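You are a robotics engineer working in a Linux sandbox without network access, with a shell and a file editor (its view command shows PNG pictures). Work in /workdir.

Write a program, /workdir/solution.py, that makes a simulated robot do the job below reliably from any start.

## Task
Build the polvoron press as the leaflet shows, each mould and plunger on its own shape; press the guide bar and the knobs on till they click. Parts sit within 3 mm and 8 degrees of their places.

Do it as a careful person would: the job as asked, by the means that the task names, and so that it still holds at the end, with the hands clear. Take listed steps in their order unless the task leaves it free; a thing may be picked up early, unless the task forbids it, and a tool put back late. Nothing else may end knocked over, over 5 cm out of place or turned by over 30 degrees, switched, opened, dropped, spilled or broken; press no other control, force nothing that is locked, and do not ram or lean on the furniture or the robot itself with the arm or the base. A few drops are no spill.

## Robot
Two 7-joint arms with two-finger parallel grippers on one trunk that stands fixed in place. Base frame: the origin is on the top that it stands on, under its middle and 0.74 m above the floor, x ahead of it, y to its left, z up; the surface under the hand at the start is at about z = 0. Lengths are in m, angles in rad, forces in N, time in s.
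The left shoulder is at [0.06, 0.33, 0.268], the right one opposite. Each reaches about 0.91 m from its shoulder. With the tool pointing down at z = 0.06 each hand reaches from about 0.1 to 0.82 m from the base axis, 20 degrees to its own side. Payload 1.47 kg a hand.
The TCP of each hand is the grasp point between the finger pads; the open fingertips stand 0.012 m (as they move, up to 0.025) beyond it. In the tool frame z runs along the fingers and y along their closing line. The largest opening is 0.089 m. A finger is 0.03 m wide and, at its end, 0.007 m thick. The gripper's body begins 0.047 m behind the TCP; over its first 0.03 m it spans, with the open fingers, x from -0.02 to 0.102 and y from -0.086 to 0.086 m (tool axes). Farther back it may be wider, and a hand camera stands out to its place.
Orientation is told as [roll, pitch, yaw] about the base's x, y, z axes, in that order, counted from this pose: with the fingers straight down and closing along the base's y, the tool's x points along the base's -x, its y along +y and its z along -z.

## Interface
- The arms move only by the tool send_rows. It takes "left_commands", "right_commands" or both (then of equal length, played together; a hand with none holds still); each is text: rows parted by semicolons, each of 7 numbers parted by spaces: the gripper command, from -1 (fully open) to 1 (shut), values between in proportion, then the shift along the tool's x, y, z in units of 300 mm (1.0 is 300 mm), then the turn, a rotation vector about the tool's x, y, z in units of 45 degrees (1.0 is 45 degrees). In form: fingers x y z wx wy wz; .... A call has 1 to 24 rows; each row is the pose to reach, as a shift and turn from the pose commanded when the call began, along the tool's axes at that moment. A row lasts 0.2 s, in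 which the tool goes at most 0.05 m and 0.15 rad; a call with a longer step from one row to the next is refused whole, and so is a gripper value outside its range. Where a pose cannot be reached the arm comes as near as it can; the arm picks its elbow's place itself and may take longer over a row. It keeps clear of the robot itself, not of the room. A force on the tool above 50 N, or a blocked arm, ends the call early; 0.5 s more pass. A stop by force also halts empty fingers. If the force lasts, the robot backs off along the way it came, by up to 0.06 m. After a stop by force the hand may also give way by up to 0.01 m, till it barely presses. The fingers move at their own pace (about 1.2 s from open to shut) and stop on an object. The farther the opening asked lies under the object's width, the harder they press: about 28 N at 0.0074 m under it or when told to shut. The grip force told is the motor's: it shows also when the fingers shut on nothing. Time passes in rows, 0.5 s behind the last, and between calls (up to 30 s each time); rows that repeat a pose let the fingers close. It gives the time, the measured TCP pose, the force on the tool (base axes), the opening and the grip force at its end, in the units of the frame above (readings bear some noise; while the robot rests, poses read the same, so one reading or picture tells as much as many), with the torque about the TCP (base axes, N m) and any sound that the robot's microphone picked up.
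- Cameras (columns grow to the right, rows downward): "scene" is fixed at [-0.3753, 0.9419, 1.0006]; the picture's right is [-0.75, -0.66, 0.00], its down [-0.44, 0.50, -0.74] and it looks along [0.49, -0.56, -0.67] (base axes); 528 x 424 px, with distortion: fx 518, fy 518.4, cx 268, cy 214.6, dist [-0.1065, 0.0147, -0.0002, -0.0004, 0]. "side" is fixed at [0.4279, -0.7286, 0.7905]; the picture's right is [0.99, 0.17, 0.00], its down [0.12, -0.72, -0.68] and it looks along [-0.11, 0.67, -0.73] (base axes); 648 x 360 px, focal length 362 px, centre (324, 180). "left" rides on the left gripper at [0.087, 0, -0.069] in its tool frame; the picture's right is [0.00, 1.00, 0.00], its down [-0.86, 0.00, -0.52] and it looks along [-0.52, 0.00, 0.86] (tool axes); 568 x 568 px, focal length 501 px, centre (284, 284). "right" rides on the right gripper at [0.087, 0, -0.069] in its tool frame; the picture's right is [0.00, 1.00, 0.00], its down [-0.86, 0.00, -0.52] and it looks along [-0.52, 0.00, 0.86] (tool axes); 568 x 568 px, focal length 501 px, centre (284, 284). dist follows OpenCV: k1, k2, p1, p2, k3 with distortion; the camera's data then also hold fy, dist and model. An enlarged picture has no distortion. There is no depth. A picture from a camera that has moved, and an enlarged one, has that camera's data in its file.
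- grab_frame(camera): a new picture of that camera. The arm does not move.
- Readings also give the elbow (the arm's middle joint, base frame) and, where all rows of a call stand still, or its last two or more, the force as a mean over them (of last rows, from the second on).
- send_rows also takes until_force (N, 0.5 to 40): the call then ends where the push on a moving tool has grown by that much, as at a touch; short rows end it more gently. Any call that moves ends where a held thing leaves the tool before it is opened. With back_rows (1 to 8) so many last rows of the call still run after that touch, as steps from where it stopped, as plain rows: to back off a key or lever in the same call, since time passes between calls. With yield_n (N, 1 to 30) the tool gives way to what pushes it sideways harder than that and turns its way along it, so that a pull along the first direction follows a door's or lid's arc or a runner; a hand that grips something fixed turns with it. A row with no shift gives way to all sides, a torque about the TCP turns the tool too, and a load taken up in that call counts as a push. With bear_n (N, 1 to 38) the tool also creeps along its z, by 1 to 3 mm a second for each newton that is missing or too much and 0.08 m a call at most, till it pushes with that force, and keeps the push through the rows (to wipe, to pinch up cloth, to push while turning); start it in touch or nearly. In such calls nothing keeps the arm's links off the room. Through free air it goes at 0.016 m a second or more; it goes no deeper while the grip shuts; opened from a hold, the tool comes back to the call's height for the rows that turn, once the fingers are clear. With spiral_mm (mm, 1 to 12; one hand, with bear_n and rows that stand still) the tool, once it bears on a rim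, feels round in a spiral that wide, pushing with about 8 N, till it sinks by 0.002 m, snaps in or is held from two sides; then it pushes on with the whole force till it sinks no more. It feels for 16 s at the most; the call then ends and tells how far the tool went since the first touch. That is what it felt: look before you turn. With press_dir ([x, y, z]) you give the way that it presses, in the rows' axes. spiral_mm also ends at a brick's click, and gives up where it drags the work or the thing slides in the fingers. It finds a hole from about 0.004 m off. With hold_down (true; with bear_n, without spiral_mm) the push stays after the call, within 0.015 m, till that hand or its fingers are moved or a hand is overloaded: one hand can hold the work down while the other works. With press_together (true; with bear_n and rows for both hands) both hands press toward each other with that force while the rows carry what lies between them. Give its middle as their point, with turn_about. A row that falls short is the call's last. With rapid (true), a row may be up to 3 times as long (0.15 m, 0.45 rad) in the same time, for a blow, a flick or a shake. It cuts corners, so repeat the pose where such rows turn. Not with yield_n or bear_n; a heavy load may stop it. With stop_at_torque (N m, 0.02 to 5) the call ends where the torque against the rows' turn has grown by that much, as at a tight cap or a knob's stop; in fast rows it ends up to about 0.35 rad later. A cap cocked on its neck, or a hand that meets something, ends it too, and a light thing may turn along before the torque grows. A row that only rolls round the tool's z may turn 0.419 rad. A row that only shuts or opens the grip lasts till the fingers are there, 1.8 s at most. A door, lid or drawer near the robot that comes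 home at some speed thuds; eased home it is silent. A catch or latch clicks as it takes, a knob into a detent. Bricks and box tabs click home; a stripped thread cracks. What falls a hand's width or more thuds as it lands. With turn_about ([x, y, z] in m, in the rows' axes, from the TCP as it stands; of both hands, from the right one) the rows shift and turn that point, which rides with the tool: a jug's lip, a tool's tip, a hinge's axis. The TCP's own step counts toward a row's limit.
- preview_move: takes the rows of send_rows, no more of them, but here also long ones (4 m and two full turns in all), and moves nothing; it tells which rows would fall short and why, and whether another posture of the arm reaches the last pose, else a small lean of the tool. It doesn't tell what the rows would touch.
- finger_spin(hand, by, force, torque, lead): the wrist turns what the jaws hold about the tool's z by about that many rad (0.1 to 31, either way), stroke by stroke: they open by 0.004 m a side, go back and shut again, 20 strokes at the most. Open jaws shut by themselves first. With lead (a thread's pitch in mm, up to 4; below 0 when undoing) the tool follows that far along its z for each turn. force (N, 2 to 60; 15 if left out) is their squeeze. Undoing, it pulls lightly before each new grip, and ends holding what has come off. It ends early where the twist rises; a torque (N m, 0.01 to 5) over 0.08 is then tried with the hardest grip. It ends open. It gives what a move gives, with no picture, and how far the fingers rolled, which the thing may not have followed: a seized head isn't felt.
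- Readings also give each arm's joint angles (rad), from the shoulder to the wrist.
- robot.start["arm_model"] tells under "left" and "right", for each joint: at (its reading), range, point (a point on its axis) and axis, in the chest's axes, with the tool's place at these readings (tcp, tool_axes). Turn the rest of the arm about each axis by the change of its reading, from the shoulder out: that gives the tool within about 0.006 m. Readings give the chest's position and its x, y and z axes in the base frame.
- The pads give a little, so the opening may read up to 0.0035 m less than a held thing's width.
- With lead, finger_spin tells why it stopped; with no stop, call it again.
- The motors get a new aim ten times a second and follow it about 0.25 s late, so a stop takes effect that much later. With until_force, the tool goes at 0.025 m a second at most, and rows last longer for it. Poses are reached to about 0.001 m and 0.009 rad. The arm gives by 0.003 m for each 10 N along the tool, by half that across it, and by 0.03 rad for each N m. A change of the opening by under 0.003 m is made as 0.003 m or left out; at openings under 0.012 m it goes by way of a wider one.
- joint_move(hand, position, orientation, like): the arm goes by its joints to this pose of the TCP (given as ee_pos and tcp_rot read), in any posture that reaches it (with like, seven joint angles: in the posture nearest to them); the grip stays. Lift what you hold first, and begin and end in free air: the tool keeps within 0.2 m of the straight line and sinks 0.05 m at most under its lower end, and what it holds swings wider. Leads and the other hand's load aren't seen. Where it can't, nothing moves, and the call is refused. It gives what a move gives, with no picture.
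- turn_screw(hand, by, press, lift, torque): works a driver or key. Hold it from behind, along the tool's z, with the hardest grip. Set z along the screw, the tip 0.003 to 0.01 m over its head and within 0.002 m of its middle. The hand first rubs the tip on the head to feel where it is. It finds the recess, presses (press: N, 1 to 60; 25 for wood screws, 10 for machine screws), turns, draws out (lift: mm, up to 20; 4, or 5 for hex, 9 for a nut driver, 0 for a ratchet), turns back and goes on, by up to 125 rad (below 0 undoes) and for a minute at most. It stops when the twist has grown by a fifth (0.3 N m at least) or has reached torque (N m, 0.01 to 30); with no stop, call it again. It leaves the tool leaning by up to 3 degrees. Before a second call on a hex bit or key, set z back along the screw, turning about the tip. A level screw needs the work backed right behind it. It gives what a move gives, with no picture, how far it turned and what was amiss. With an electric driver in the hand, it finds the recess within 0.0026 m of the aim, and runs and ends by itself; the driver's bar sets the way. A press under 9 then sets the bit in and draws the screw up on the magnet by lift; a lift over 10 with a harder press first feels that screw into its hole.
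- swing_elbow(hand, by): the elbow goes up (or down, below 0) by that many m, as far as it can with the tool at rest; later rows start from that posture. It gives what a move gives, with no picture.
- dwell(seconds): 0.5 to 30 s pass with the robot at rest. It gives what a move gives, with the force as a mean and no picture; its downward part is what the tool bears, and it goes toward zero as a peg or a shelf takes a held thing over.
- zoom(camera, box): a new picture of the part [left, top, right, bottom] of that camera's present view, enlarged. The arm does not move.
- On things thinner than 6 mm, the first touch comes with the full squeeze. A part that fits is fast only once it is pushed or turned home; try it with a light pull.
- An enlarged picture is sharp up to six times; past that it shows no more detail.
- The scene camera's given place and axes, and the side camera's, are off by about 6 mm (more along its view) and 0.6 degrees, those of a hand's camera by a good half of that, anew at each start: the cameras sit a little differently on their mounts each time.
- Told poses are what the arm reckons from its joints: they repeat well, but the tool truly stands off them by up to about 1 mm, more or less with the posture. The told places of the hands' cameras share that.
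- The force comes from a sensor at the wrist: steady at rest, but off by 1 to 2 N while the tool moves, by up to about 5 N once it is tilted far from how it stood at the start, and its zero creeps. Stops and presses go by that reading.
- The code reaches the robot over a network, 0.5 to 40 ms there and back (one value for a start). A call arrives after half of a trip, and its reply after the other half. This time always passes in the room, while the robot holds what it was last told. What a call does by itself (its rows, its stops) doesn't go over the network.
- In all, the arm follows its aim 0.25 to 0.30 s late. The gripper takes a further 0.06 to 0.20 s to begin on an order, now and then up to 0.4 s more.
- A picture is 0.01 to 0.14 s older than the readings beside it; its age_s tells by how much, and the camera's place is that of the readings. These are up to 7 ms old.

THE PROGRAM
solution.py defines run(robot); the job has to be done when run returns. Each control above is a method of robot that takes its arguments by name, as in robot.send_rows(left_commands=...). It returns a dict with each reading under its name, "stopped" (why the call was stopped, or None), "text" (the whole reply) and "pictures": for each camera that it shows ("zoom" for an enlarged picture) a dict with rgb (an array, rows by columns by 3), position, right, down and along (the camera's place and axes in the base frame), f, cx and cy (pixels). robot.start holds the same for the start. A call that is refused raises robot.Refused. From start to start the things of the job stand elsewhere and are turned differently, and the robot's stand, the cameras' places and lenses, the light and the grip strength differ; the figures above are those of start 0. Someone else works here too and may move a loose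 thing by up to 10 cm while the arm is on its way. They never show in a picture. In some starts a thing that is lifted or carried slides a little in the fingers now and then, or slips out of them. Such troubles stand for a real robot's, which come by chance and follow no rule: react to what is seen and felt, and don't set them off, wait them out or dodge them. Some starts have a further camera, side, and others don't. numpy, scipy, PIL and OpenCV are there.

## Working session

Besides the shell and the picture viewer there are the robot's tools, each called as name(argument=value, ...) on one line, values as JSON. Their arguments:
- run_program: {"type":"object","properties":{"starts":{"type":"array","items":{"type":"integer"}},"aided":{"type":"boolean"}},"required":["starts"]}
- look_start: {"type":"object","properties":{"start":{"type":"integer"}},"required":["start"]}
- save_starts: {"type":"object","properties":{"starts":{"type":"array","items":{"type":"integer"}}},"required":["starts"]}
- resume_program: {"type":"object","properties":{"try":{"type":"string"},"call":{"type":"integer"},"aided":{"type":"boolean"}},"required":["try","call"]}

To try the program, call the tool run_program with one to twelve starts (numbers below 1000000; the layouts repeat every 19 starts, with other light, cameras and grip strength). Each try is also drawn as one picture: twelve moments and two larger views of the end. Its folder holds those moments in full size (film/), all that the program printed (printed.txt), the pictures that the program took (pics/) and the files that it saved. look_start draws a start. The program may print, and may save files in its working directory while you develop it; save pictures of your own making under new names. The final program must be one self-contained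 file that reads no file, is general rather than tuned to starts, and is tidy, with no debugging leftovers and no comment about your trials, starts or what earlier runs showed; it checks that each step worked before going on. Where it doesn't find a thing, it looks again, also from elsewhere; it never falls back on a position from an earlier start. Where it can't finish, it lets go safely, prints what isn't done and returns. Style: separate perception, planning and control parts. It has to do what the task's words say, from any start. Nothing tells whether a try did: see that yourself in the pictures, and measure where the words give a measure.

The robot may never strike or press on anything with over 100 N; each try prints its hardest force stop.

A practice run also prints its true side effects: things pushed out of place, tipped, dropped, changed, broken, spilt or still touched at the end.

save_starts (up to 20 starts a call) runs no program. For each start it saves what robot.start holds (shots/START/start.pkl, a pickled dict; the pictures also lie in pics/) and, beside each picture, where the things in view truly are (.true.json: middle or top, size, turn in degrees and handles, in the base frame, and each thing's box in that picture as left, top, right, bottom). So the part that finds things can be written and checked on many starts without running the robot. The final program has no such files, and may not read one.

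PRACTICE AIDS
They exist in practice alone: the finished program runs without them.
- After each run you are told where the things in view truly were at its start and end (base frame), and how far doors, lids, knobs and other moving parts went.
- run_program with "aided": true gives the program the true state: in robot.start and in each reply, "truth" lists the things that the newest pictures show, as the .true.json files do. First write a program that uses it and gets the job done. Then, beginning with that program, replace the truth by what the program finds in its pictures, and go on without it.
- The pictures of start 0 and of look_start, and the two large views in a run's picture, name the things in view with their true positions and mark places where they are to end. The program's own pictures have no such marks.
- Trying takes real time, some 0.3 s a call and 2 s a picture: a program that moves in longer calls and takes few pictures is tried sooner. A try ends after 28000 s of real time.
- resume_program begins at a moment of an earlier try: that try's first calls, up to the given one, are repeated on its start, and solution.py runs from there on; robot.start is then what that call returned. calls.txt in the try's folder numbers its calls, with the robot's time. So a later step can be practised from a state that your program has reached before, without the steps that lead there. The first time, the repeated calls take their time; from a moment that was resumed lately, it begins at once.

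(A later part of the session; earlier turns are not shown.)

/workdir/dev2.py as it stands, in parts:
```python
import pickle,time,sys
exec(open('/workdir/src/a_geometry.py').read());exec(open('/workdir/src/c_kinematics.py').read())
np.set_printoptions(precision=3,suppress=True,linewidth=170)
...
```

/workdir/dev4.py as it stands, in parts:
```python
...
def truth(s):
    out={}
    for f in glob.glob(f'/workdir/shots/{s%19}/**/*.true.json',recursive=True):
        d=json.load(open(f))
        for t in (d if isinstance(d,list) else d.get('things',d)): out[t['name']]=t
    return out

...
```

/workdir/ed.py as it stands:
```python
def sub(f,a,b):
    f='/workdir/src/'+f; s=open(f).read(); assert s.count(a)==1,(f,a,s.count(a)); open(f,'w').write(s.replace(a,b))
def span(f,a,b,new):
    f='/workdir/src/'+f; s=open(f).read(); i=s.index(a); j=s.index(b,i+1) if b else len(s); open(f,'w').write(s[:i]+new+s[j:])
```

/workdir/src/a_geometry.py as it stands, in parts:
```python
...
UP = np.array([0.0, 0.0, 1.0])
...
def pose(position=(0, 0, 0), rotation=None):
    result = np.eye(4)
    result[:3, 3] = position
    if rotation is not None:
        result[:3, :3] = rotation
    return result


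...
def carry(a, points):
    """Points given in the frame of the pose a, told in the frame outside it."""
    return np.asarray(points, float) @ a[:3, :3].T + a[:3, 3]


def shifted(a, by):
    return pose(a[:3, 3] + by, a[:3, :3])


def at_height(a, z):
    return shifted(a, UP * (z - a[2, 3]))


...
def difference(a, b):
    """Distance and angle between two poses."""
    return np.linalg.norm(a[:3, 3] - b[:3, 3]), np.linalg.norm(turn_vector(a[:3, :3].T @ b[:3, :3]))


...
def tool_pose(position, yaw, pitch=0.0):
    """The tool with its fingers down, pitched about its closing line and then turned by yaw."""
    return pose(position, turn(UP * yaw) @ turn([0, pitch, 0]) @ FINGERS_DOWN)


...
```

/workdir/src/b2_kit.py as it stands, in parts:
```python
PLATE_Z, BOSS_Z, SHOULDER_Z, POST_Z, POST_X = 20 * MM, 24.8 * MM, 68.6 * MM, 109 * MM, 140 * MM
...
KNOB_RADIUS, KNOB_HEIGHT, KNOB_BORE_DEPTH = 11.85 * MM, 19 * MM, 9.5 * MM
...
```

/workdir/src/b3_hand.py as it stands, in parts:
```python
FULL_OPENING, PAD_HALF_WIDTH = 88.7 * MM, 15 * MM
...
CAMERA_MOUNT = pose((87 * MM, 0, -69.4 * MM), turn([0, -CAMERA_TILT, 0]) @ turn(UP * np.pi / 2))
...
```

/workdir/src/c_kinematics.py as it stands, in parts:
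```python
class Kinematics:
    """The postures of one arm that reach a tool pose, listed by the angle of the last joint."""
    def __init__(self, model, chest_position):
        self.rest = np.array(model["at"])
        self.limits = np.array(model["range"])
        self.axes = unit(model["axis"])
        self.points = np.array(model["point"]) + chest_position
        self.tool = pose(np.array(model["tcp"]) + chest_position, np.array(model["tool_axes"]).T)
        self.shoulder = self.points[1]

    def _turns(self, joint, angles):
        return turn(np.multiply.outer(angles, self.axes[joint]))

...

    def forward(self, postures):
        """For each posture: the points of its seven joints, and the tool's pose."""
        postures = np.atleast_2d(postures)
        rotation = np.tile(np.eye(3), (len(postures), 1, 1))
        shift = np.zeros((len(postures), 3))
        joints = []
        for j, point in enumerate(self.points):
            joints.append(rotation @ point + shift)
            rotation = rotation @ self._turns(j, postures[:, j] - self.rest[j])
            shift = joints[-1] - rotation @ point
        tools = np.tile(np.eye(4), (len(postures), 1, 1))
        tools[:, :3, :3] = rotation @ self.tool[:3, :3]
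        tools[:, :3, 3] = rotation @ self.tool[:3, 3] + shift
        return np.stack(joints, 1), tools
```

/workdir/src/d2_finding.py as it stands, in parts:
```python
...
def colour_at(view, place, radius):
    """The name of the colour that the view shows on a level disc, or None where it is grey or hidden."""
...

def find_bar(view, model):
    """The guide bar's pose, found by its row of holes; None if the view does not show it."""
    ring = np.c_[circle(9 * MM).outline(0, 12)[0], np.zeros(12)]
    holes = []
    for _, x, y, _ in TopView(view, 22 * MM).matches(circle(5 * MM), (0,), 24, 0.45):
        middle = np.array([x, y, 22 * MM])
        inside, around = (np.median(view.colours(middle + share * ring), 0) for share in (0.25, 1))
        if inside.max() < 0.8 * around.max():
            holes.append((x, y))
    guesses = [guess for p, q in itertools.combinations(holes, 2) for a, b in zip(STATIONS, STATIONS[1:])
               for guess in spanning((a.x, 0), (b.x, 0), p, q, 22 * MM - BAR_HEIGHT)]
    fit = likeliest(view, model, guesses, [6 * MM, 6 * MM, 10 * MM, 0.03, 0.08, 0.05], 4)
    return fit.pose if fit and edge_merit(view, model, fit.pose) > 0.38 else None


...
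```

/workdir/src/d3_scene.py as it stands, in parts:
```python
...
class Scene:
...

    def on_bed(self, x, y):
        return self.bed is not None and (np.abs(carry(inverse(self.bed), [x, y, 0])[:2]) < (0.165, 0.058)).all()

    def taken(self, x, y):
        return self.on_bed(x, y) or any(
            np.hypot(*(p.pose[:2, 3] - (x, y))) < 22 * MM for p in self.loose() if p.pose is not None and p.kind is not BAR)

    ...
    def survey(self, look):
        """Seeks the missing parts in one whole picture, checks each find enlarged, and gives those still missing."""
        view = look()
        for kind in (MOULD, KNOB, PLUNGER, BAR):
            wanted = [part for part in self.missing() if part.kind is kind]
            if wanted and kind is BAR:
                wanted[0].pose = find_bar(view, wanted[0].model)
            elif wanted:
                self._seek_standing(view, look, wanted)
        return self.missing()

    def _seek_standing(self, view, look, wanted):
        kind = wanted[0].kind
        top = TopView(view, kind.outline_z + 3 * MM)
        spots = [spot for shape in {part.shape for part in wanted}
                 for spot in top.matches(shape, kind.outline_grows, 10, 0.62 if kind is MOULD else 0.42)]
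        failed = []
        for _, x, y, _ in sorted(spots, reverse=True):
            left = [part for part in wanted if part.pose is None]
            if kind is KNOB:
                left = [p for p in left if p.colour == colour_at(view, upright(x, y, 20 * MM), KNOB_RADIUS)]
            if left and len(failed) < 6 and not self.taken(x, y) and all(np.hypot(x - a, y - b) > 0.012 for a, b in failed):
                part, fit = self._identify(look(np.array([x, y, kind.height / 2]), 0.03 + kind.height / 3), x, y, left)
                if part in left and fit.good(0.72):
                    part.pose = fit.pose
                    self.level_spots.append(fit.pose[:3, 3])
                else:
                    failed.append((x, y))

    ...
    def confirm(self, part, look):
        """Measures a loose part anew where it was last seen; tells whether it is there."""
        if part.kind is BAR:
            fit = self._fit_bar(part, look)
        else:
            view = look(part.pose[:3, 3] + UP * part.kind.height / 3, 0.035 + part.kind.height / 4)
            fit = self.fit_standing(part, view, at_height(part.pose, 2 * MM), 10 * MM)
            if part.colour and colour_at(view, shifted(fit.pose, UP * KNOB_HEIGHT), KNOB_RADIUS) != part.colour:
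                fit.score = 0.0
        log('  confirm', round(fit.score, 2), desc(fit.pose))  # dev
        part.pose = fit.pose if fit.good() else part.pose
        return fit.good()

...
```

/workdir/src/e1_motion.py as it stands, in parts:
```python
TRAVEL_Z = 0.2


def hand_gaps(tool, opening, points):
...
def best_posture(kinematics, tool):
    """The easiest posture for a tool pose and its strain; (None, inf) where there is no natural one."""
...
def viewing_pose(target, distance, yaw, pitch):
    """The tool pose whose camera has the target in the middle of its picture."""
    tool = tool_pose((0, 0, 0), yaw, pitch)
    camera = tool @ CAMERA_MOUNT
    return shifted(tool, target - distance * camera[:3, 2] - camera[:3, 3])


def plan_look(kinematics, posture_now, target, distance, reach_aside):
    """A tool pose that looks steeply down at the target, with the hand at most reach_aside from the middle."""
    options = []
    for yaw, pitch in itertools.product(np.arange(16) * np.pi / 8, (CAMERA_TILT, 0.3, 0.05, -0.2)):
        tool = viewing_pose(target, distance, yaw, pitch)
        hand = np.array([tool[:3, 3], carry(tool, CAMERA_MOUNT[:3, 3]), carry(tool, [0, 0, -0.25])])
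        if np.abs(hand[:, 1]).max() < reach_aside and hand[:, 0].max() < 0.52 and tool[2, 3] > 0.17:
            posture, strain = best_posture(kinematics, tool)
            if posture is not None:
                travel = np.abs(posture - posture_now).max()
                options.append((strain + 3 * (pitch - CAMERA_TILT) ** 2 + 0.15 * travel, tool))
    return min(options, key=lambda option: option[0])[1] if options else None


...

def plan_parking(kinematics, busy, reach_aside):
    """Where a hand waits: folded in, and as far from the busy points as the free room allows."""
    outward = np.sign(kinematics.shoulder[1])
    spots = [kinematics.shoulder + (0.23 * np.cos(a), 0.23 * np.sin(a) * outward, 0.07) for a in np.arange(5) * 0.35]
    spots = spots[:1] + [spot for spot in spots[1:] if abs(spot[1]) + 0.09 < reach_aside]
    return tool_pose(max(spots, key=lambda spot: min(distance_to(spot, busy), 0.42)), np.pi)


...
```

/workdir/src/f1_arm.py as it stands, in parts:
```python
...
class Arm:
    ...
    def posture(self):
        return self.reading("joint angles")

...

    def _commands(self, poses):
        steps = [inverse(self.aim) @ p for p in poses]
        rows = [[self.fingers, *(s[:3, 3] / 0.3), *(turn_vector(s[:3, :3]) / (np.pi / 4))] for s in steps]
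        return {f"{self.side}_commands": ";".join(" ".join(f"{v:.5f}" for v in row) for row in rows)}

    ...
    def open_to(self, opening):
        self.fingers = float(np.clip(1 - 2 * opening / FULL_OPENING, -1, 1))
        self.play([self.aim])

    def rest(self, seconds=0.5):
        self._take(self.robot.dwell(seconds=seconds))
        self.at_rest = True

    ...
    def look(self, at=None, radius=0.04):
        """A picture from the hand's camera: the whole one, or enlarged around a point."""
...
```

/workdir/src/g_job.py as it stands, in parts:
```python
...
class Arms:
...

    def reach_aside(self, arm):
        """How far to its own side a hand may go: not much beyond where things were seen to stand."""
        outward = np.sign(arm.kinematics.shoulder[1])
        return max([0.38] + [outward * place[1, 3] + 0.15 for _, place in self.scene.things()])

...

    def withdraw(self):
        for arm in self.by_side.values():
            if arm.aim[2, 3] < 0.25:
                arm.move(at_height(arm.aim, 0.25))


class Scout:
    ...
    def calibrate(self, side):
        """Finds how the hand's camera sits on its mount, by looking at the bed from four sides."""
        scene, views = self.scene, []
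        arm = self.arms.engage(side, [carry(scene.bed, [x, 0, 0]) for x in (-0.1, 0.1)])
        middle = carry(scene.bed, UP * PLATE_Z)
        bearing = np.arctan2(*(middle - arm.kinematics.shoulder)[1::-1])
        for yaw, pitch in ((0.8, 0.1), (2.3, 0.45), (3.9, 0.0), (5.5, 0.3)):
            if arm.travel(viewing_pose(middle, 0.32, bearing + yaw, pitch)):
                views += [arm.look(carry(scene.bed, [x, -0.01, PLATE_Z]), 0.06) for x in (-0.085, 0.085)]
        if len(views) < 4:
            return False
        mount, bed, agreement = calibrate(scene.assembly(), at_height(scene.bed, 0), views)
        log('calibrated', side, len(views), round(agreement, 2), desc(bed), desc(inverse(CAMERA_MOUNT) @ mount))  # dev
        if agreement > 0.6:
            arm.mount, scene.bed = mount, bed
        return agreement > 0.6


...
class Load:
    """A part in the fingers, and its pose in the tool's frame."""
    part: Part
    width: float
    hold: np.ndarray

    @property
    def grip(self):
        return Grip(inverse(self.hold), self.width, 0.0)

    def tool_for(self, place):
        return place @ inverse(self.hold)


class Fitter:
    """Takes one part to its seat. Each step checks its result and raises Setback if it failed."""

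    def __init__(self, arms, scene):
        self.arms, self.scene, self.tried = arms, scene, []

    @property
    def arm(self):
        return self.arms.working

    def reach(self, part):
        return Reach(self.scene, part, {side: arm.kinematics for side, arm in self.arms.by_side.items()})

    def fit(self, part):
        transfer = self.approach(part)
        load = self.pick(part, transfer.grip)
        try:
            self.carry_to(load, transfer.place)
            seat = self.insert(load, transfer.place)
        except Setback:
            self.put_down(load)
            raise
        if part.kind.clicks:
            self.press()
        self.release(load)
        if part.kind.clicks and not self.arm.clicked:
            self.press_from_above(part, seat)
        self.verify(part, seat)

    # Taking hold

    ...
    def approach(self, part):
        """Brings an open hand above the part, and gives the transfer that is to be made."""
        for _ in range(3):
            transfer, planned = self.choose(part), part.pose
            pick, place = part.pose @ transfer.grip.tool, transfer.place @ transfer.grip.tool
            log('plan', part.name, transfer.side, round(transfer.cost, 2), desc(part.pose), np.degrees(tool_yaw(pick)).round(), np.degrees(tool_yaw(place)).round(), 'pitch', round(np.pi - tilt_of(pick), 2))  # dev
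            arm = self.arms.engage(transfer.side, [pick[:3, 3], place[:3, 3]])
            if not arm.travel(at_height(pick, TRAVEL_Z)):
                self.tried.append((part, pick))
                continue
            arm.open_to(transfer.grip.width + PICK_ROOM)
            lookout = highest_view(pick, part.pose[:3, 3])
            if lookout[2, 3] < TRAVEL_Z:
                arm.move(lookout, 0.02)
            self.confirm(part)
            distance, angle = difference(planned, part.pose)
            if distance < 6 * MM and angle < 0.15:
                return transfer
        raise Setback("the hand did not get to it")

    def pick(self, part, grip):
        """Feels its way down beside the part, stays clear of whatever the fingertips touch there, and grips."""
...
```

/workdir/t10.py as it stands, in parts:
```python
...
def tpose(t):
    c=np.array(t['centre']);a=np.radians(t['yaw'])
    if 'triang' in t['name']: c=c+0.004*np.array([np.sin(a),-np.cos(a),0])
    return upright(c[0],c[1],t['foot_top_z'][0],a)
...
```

```bash
cd /workdir; cat mg.py; python3 mg.py 3 520 shots/7/pics/*scene.png shots/3/pics/*scene.png shots/11/pics/*scene.png shots/15/pics/*scene.png shots/0/pics/*side.png runs/012_start45/film/*0*1*.png | tail -1; ls runs/012_start45/film; python3 - <<'E'
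from dev4 import *
for s in range(19):
    t=truth(s)
    ys={k:np.round(np.array(v.get('centre',v.get('middle',[0,0,0])))[:2],2) for k,v in t.items() if 'tray' in k or 'bed' in k or 'leaf' in k}
    print(s,' '.join(f"{k[:12]}{v}" for k,v in ys.items()))
E
```

```text
import sys,cv2,numpy as np
def mont(files,cols,size=None,out='view/a.png',label=True):
    ims=[]
    for f in files:
        im=cv2.imread(f) if isinstance(f,str) else f
        if size: im=cv2.resize(im,(size,int(size*im.shape[0]/im.shape[1])),interpolation=cv2.INTER_AREA)
        im=np.ascontiguousarray(im)
        if label and isinstance(f,str): cv2.putText(im,f.split('/')[-1][:-4],(4,16),0,0.5,(0,255,255),1)
        ims.append(im)
    H=max(i.shape[0] for i in ims);W=max(i.shape[1] for i in ims)
    ims=[cv2.copyMakeBorder(i,0,H-i.shape[0],0,W-i.shape[1],cv2.BORDER_CONSTANT) for i in ims]
    while len(ims)%cols: ims.append(np.zeros_like(ims[0]))
    cv2.imwrite(out,np.vstack([np.hstack(ims[i:i+cols]) for i in range(0,len(ims),cols)]))
if __name__=='__main__': mont(sys.argv[3:],int(sys.argv[1]),int(sys.argv[2]))
00_0s.png
01_27s.png
02_53s.png
03_78s.png
04_102s.png
05_127s.png
06_151s.png
07_187s.png
08_232s.png
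09_288s.png
10_357s.png
11_428s.png
0 press bed[0.34 0.01]
1 press bed[ 0.35 -0.13]
2 press bed[ 0.34 -0.1 ]
3 press bed[ 0.32 -0.14]
4 press bed[0.33 0.2 ]
5 press bed[ 0.34 -0.03]
6 press bed[ 0.36 -0.01]
7 press bed[0.33 0.13]
8 press bed[ 0.32 -0.14]
9 press bed[ 0.35 -0.12]
10 press bed[ 0.33 -0.23]
11 press bed[ 0.34 -0.2 ]
12 press bed[ 0.33 -0.05]
13 press bed[ 0.37 -0.1 ]
14 press bed[ 0.36 -0.01]
15 press bed[ 0.28 -0.1 ]
16 press bed[ 0.3  -0.11]
17 press bed[ 0.37 -0.11]
18 press bed[ 0.32 -0.05]
```

View /workdir/view/a.png

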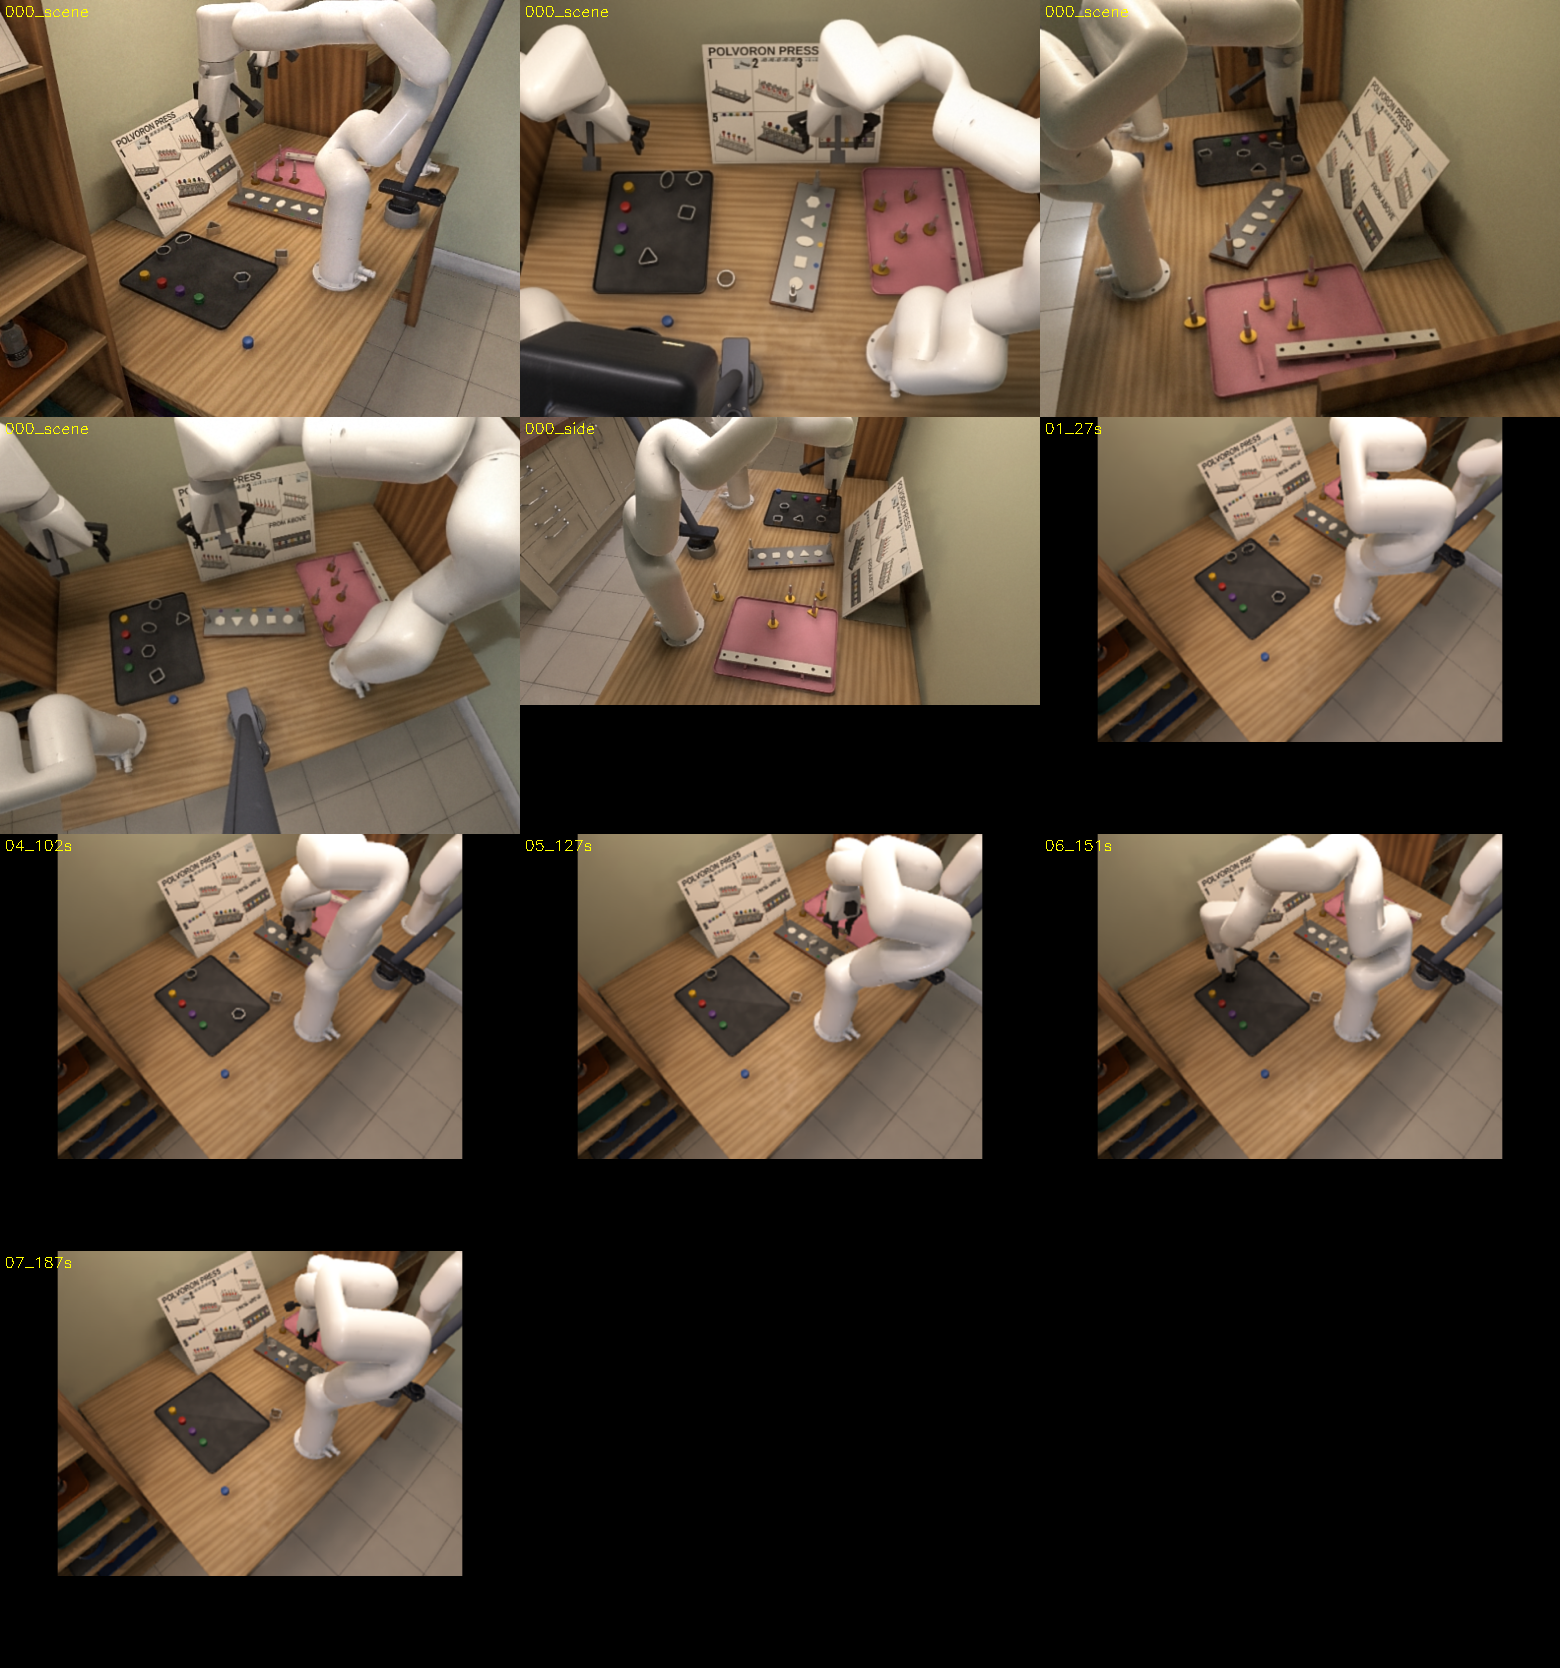

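```bash
cd /workdir; grep -v identify runs/012_start55/log.txt | cut -c1-900 | head -30 | cut -c1-700; sed -n 1,30p t10.py | head -40
```

```text
[25s c21] calibrated right 8 0.84 (366.3 -109.3 0.4 y-90.6 t0.1) (-3.3 -1.1 1.9 y-0.1 t0.3)
[45s c38] calibrated left 8 0.94 (365.2 -108.9 0.3 y-90.7 t0.0) (3.2 1.0 1.4 y0.2 t0.4)
[85s c84] survey [('oval mould', '(472.9 45.5 -0.0 y64.7 t0.0)'), ('six-sided mould', '(489.6 114.9 5.0 y8.8 t0.0)'), ('round mould', '(460.8 227.7 4.4 y0.0 t0.0)'), ('triangular mould', '(238.9 140.7 4.3 y22.8 t0.0)'), ('square mould', '(232.9 229.6 4.1 y73.5 t0.0)'), ('oval plunger', '(222.7 -362.5 3.7 y131.1 t0.1)'), ('six-sided plunger', '(390.8 -397.4 3.1 y21.3 t0.1)'), ('round plunger', '(306.8 -402.2 4.4 y-0.0 t0.0)'), ('triangular plunger', '(263.9 -241.3 2.3 y103.2 t0.0)'), ('square plunger', '(304.8 -325.3 5.2 y87.3 t0.0)'), ('guide bar', '(329.2 -112.4 15.7 y-90.7 t3.4)'), ('yellow knob', '(467.8 287.5 0.8 y-0.0 t0.0)'), ('purple knob', '(354.6 287.6 5.4 y-0.0 t0.0)'), ('red knob'
[85s c84] plan oval mould left 0.68 (472.9 45.5 -0.0 y64.7 t0.0) 155.0 179.0 pitch 0.0
[92s c89]   confirm 0.95 (472.9 45.5 0.1 y64.8 t0.0)
[95s c92]   confirm 0.97 (472.6 45.8 0.2 y64.8 t0.0)
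[98s c94]   down [0. 0. 0.] [ 0.    0.   -3.59] [-0.2  0.1  0. ]
[100s c96]   grip 0.0319 0.0322 27.8 [-0.3  0.   0.2]
[104s c100]     held 0.94 88 (0.6 -0.6 1.3 y0.6 t0.5)
[104s c101]     bed 0.87 412 (364.9 -108.9 0.3 y-90.6 t0.0)
[107s c105]     held 0.93 88 (-0.0 0.0 -0.0 y-0.0 t0.1)
[107s c106]     bed 0.87 169 (365.0 -108.9 0.2 y-90.6 t0.0)
[107s c106]   line (0.3 0.3 10.3 y-0.1 t0.2)
[110s c108]   insert 0.4 [-1.8  1.6  5.7]
[114s c112]   seated 0.76 116 (-0.3 -0.1 -0.1 y-0.7 t0.3) False
[114s c112] SETBACK six-sided mould there is no way to take it
[121s c121] SETBACK six-sided mould there is no way to take it
[124s c128] SETBACK six-sided mould there is no way to take it
[128s c135] SETBACK six-sided mould there is no way to take it
[131s c142] SETBACK six-sided mould there is no way to take it
exec(open('/workdir/dev4.py').read())
def tpose(t):
    c=np.array(t['centre']);a=np.radians(t['yaw'])
    if 'triang' in t['name']: c=c+0.004*np.array([np.sin(a),-np.cos(a),0])
    return upright(c[0],c[1],t['foot_top_z'][0],a)
if __name__=='__main__':
  for s in range(19):
    st=pickle.load(open(f'shots/{s}/start.pkl','rb'));T=truth(s)
    K={k:Kinematics(st['arm_model'][k],np.array(st['chest position'])) for k in('left','right')}
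    S=Scene();S.bed=tpose(T['press bed'])
    for p in S.parts: p.pose=tpose(T[p.name]) if p.name in T else None
    out=[];t0=time.time();act='left'
    for p in S.parts:
        if p.pose is not None:
            A={k:(K[k],0 if k==act else 1.0) for k in K}
            tr=plan_transfers(S,p,seat_turns(p),A,(0,))
            if not tr or tr[0].cost>2.5: tr=plan_transfers(S,p,seat_turns(p),A,(0,-0.2,0.2,-0.35,0.35,-0.5,-0.65))
            if tr: t=tr[0];act=t.side;out.append(f"{p.name[:3]}{t.side[0].upper()}{t.cost:.1f}"+(f"p{np.arcsin(t.grip.tool[2,0]):.2f}" if abs(t.grip.tool[2,0])>0.01 else ''))
            else: out.append(p.name+' NONE')
        p.fitted=True
    print(s,' '.join(out),round(time.time()-t0))
```

```bash
cd /workdir; python3 - <<'E'
from ed import *
span('c_kinematics.py','    def forward(self',None,'''    def limbs(self, posture):
        """Points along the middle of the arm, from the shoulder out to the fingers and the camera."""
        moved, joints = np.eye(4), []
        for joint, point in enumerate(self.points):
            joints.append(carry(moved, point))
            moved = moved @ pose(point, self._turns(joint, posture[joint] - self.rest[joint])) @ pose(-point)
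        corners = [joints[1], joints[3], joints[5], *carry(moved @ self.tool, [-0.25 * UP, 0 * UP, CAMERA_MOUNT[:3, 3]])]
        return np.vstack([np.linspace(a, b, 6) for a, b in zip(corners, corners[1:])])
''')
span('e1_motion.py','def plan_parking',None,'''def gap_between(points, others):
    return np.linalg.norm(points[:, None] - others, axis=2).min()


def plan_parking(kinematics, busy, reach_aside):
    """Where a hand waits: folded in, and swung outward as far as the busy points ask and the free room allows."""
    outward = np.sign(kinematics.shoulder[1])
    spots = [kinematics.shoulder + (0.23 * np.cos(a), 0.23 * np.sin(a) * outward, 0.07) for a in np.arange(5) * 0.35]
    tools = [tool_pose(spot, np.pi) for spot in spots[:1] + [s for s in spots[1:] if abs(s[1]) < reach_aside]]
    return max(tools, key=lambda tool: min(gap_between(kinematics.limbs(best_posture(kinematics, tool)[0]), busy), AMPLE_GAP))


def distance_to(point, others):
    return min(np.hypot(*(point[:2] - other[:2])) for other in others)
''')
sub('e1_motion.py','TRAVEL_Z = 0.2\n','TRAVEL_Z = 0.2\nLEAST_GAP, AMPLE_GAP = 0.2, 0.33\n')
E
cat > t16.py <<'E'
exec(open('/workdir/t10.py').read().split("if __name__")[0])
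for s in range(19):
    st=pickle.load(open(f'shots/{s}/start.pkl','rb'));T=truth(s)
    K={k:Kinematics(st['arm_model'][k],np.array(st['chest position'])) for k in('left','right')}
    bed=tpose(T['press bed']);middle=carry(bed,UP*PLATE_Z);out=[]
    for side,oth in (('right','left'),('left','right')):
        k=K[side];bearing=np.arctan2(*(middle-k.shoulder)[1::-1])
        tools=[viewing_pose(middle,0.32,bearing+yaw,pitch) for yaw,pitch in ((0.8, 0.1), (2.3, 0.45), (3.9, 0.0), (5.5, 0.3))]
        qs=[best_posture(k,t)[0] for t in tools]
        busy=np.vstack([k.limbs(q) for q in qs if q is not None])
        o=np.sign(K[oth].shoulder[1])
        park=plan_parking(K[oth],busy,max(0.38,o*bed[1,3]+0.45))
        L=K[oth].limbs(best_posture(K[oth],park)[0])
        out.append(f"{side[0]} park{park[:2,3].round(2)} "+' '.join('--' if q is None else f"{gap_between(k.limbs(q),L):.2f}" for q in qs))
    print(s,bed[1,3].round(2),*out)
print(K['left'].points-K['left'].tool[:3,3], K['left'].limits)
E
python3 t16.py; grep -h -A3 "plan guide" runs/012_*/log.txt | grep confirm | awk '{print $4}' | tr '\n' ' '
```

```text
0 0.01 r park[0.28 0.41] 0.43 0.38 0.24 0.39 l park[ 0.28 -0.41] 0.38 0.39 0.42 0.37
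1 -0.13 r park[0.29 0.33] 0.49 0.43 0.31 0.45 l park[ 0.24 -0.48] 0.28 0.33 0.35 0.30
2 -0.1 r park[0.29 0.33] 0.47 0.42 0.28 0.43 l park[ 0.24 -0.48] 0.29 0.35 0.37 0.32
3 -0.14 r park[0.29 0.33] 0.50 0.46 0.32 0.46 l park[ 0.24 -0.48] 0.26 0.30 0.32 0.28
4 0.2 r park[0.1  0.56] 0.32 0.22 0.23 0.25 l park[ 0.29 -0.33] 0.49 0.50 0.55 0.48
5 -0.03 r park[0.28 0.41] 0.47 0.40 0.28 0.42 l park[ 0.28 -0.41] 0.35 0.36 0.38 0.33
6 -0.01 r park[0.28 0.41] 0.46 0.40 0.27 0.41 l park[ 0.28 -0.41] 0.37 0.37 0.40 0.35
7 0.13 r park[0.17 0.53] 0.38 0.26 0.24 0.29 l park[ 0.29 -0.33] 0.45 0.43 0.47 0.41
8 -0.14 r park[0.29 0.33] 0.51 0.46 0.32 0.47 l park[ 0.24 -0.48] 0.26 0.30 0.32 0.28
9 -0.12 r park[0.29 0.33] 0.49 0.43 0.31 0.44 l park[ 0.24 -0.48] 0.28 0.33 0.35 0.30
10 -0.23 r park[0.29 0.33] 0.59 0.50 0.42 0.53 l park[ 0.24 -0.48] 0.21 0.23 0.24 0.21
11 -0.2 r park[0.29 0.33] 0.56 0.49 0.39 0.51 l park[ 0.24 -0.48] 0.23 0.25 0.27 0.23
12 -0.05 r park[0.29 0.33] 0.41 0.38 0.22 0.38 l park[ 0.24 -0.48] 0.33 0.37 0.42 0.36
13 -0.1 r park[0.29 0.33] 0.47 0.41 0.29 0.42 l park[ 0.24 -0.48] 0.31 0.36 0.38 0.33
14 -0.01 r park[0.28 0.41] 0.45 0.39 0.27 0.41 l park[ 0.28 -0.41] 0.37 0.38 0.40 0.35
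15 -0.1 r park[0.29 0.33] 0.47 0.44 0.27 0.44 l park[ 0.24 -0.48] 0.27 0.30 0.35 0.29
16 -0.11 r park[0.29 0.33] 0.48 0.44 0.28 0.45 l park[ 0.24 -0.48] 0.27 0.30 0.34 0.29
17 -0.11 r park[0.29 0.33] 0.48 0.42 0.29 0.43 l park[ 0.24 -0.48] 0.30 0.35 0.37 0.32
18 -0.05 r park[0.29 0.33] 0.42 0.38 0.22 0.38 l park[ 0.24 -0.48] 0.32 0.36 0.42 0.35
[[-0.331  0.082 -0.013]
 [-0.331  0.082 -0.013]
 [-0.389  0.266  0.208]
 [-0.346  0.251  0.232]
 [-0.058  0.05   0.247]
 [-0.058  0.05   0.247]
 [-0.     0.     0.15 ]] [[-3.054  3.054]
 [-2.025  2.059]
 [-3.054  3.054]
 [-0.052  3.159]
 [-3.054  3.054]
 [-1.658  3.107]
 [-3.054  3.054]]
1.0 1.0 0.98 0.98 1.0 1.0 0.86 0.9 0.91 1.0 1.0 0.82 1.0 0.99 0.99 
```

```bash
cd /workdir; python3 - <<'E'
from ed import *
span('e1_motion.py','    outward = np.sign(kinematics.shoulder[1])\n    spots','def distance_to','''    options = []
    for swing in np.arange(5) * 0.35 * np.sign(kinematics.shoulder[1]):
        tool = tool_pose(kinematics.shoulder + (0.23 * np.cos(swing), 0.23 * np.sin(swing), 0.07), np.pi + swing)
        posture, _ = best_posture(kinematics, tool)
        if posture is not None and (not swing or abs(carry(tool, CAMERA_MOUNT[:3, 3])[1]) < reach_aside):
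            options.append((min(gap_between(kinematics.limbs(posture), busy), AMPLE_GAP), tool))
    return max(options, key=lambda option: option[0])[1]


''')
span('g_job.py','    def reach_aside','    def withdraw','''    @property
    def idle(self):
        return next(arm for arm in self.by_side.values() if arm is not self.working)

    def nearest(self, point):
        return min(self.by_side, key=lambda side: distance_to(self.by_side[side].kinematics.shoulder, [point]))

    def engage(self, side, tools):
        """Makes this arm the working one, and takes the other out of the way of the tool poses."""
        arm = self.working = self.by_side[side]
        postures = [arm.posture, *(best_posture(arm.kinematics, tool)[0] for tool in tools)]
        postures = [posture for posture in postures if posture is not None]
        busy = np.vstack([arm.kinematics.limbs(posture) for a, b in zip(postures, postures[1:] or postures)
                          for posture in np.linspace(a, b, 4)])
        if gap_between(self.idle.limbs(), busy) < AMPLE_GAP:
            parking = plan_parking(self.idle.kinematics, busy, self.scene.room_aside(self.idle.kinematics.outward))
            if difference(parking, self.idle.aim)[0] > 0.03:
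                self.idle.travel(parking)
        return arm

    def travel(self, goal):
        """Takes the working arm to the goal, unless that is too near the other one."""
        posture, _ = best_posture(self.working.kinematics, goal)
        return (posture is not None and gap_between(self.working.kinematics.limbs(posture), self.idle.limbs()) > LEAST_GAP
                and self.working.travel(goal))

    def look_at(self, side, target, distance):
        arm = self.by_side[side]
        tool = plan_look(arm.kinematics, arm.posture, target, distance, self.scene.room_aside(arm.kinematics.outward))
        if tool is None:
            return False
        self.engage(side, [tool])
        arrived = self.travel(tool)
        if arrived:
            arm.open_to(FULL_OPENING)
        return arrived

''')
sub('c_kinematics.py','        self.shoulder = self.points[1]\n','        self.shoulder = self.points[1]\n        self.outward = np.sign(self.shoulder[1])\n')
sub('e1_motion.py','np.arange(5) * 0.35 * np.sign(kinematics.shoulder[1])','np.arange(5) * 0.35 * kinematics.outward')
sub('f1_arm.py','    def _commands(','''    def limbs(self):
        return self.kinematics.limbs(self.posture)

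    def _commands(''')
sub('d3_scene.py','    def on_bed(','''    def room_aside(self, outward):
        """How far to one side a hand may go: not much beyond where things were seen to stand."""
        reaches = [outward * part.pose[1, 3] + 0.15 for part in self.parts if part.pose is not None]
        return max([0.38, *reaches] + ([] if self.bed is None else [outward * self.bed[1, 3] + 0.5]))

    def on_bed(''')
span('g_job.py','        arm = self.arms.engage(side, [carry(scene.bed','        if len(views) < 4','''        middle = carry(scene.bed, UP * PLATE_Z)
        bearing = np.arctan2(*(middle - self.arms.by_side[side].kinematics.shoulder)[1::-1])
        tools = [viewing_pose(middle, 0.32, bearing + yaw, pitch)
                 for yaw, pitch in ((0.8, 0.1), (2.3, 0.45), (3.9, 0.0), (5.5, 0.3))]
        arm = self.arms.engage(side, tools)
        for tool in tools:
            if self.arms.travel(tool):
                views += [arm.look(carry(scene.bed, [x, -0.01, PLATE_Z]), 0.06) for x in (-0.085, 0.085)]
''')
sub('g_job.py','''            arm = self.arms.engage(transfer.side, [pick[:3, 3], place[:3, 3]])
            if not arm.travel(at_height(pick, TRAVEL_Z)):''','''            arm = self.arms.engage(transfer.side, [at_height(pick, TRAVEL_Z), at_height(place, TRAVEL_Z)])
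            if not self.arms.travel(at_height(pick, TRAVEL_Z)):''')
# bar
sub('d2_finding.py','def find_bar(view, model):\n    """The guide bar\'s pose, found by its row of holes; None if the view does not show it."""','def find_bar(view, model, taken):\n    """The guide bar\'s pose, found by its row of holes on spots not taken; None if the view does not show it."""')
sub('d2_finding.py','if inside.max() < 0.8 * around.max():','if inside.max() < 0.8 * around.max() and not taken(x, y):')
sub('d3_scene.py','''                wanted[0].pose = find_bar(view, wanted[0].model)
''','''                self._seek_bar(view, look, wanted[0])
''')
sub('d3_scene.py','    def _seek_standing(','''    def _seek_bar(self, view, look, bar):
        bar.pose = find_bar(view, bar.model, self.taken)
        if bar.pose is not None and not self.confirm(bar, look):
            bar.pose = None

    def _seek_standing(''')
sub('d3_scene.py','''            if part.colour and colour_at(view, shifted(fit.pose, UP * KNOB_HEIGHT), KNOB_RADIUS) != part.colour:''','''            if part.colour and colour_at(view, fit.pose @ pose(UP * 0.01), KNOB_RADIUS) not in (part.colour, None):''')
E
sed -i 's/max(0.38,o\*bed\[1,3\]+0.45)/max(0.38,o*bed[1,3]+0.5)/' t16.py; python3 t16.py | head -19 | awk 'NR%2==1'; python3 mg.py 2 700 runs/012_start45/v023_findz.png runs/012_start50/v031_findz.png runs/012_start45/v022_find.png runs/012_start50/v030_find.png; grep -h -B1 -A1 "held thing" runs/012_*/log.txt | grep SETB
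```

```text
0 0.01 r park[0.28 0.41] 0.43 0.37 0.24 0.39 l park[ 0.28 -0.41] 0.38 0.40 0.44 0.37
2 -0.1 r park[0.29 0.33] 0.47 0.42 0.28 0.43 l park[ 0.24 -0.48] 0.29 0.35 0.40 0.32
4 0.2 r park[0.1  0.56] 0.32 0.22 0.23 0.25 l park[ 0.29 -0.33] 0.49 0.50 0.55 0.48
6 -0.01 r park[0.28 0.41] 0.46 0.39 0.27 0.41 l park[ 0.28 -0.41] 0.37 0.38 0.43 0.35
8 -0.14 r park[0.29 0.33] 0.51 0.46 0.32 0.47 l park[ 0.24 -0.48] 0.25 0.30 0.35 0.27
10 -0.23 r park[0.29 0.33] 0.59 0.50 0.42 0.53 l park[ 0.24 -0.48] 0.21 0.24 0.28 0.21
12 -0.05 r park[0.28 0.41] 0.49 0.41 0.30 0.43 l park[ 0.24 -0.48] 0.33 0.37 0.44 0.35
14 -0.01 r park[0.28 0.41] 0.46 0.39 0.27 0.41 l park[ 0.28 -0.41] 0.37 0.38 0.43 0.35
16 -0.11 r park[0.29 0.33] 0.48 0.44 0.28 0.45 l park[ 0.24 -0.48] 0.27 0.30 0.37 0.28
18 -0.05 r park[0.28 0.41] 0.49 0.42 0.30 0.43 l park[ 0.24 -0.48] 0.32 0.36 0.42 0.34
[271s c260] SETBACK six-sided plunger it slipped out of the fingers
[281s c269] SETBACK six-sided plunger it slipped out of the fingers
[393s c375] SETBACK square plunger it slipped out of the fingers
```

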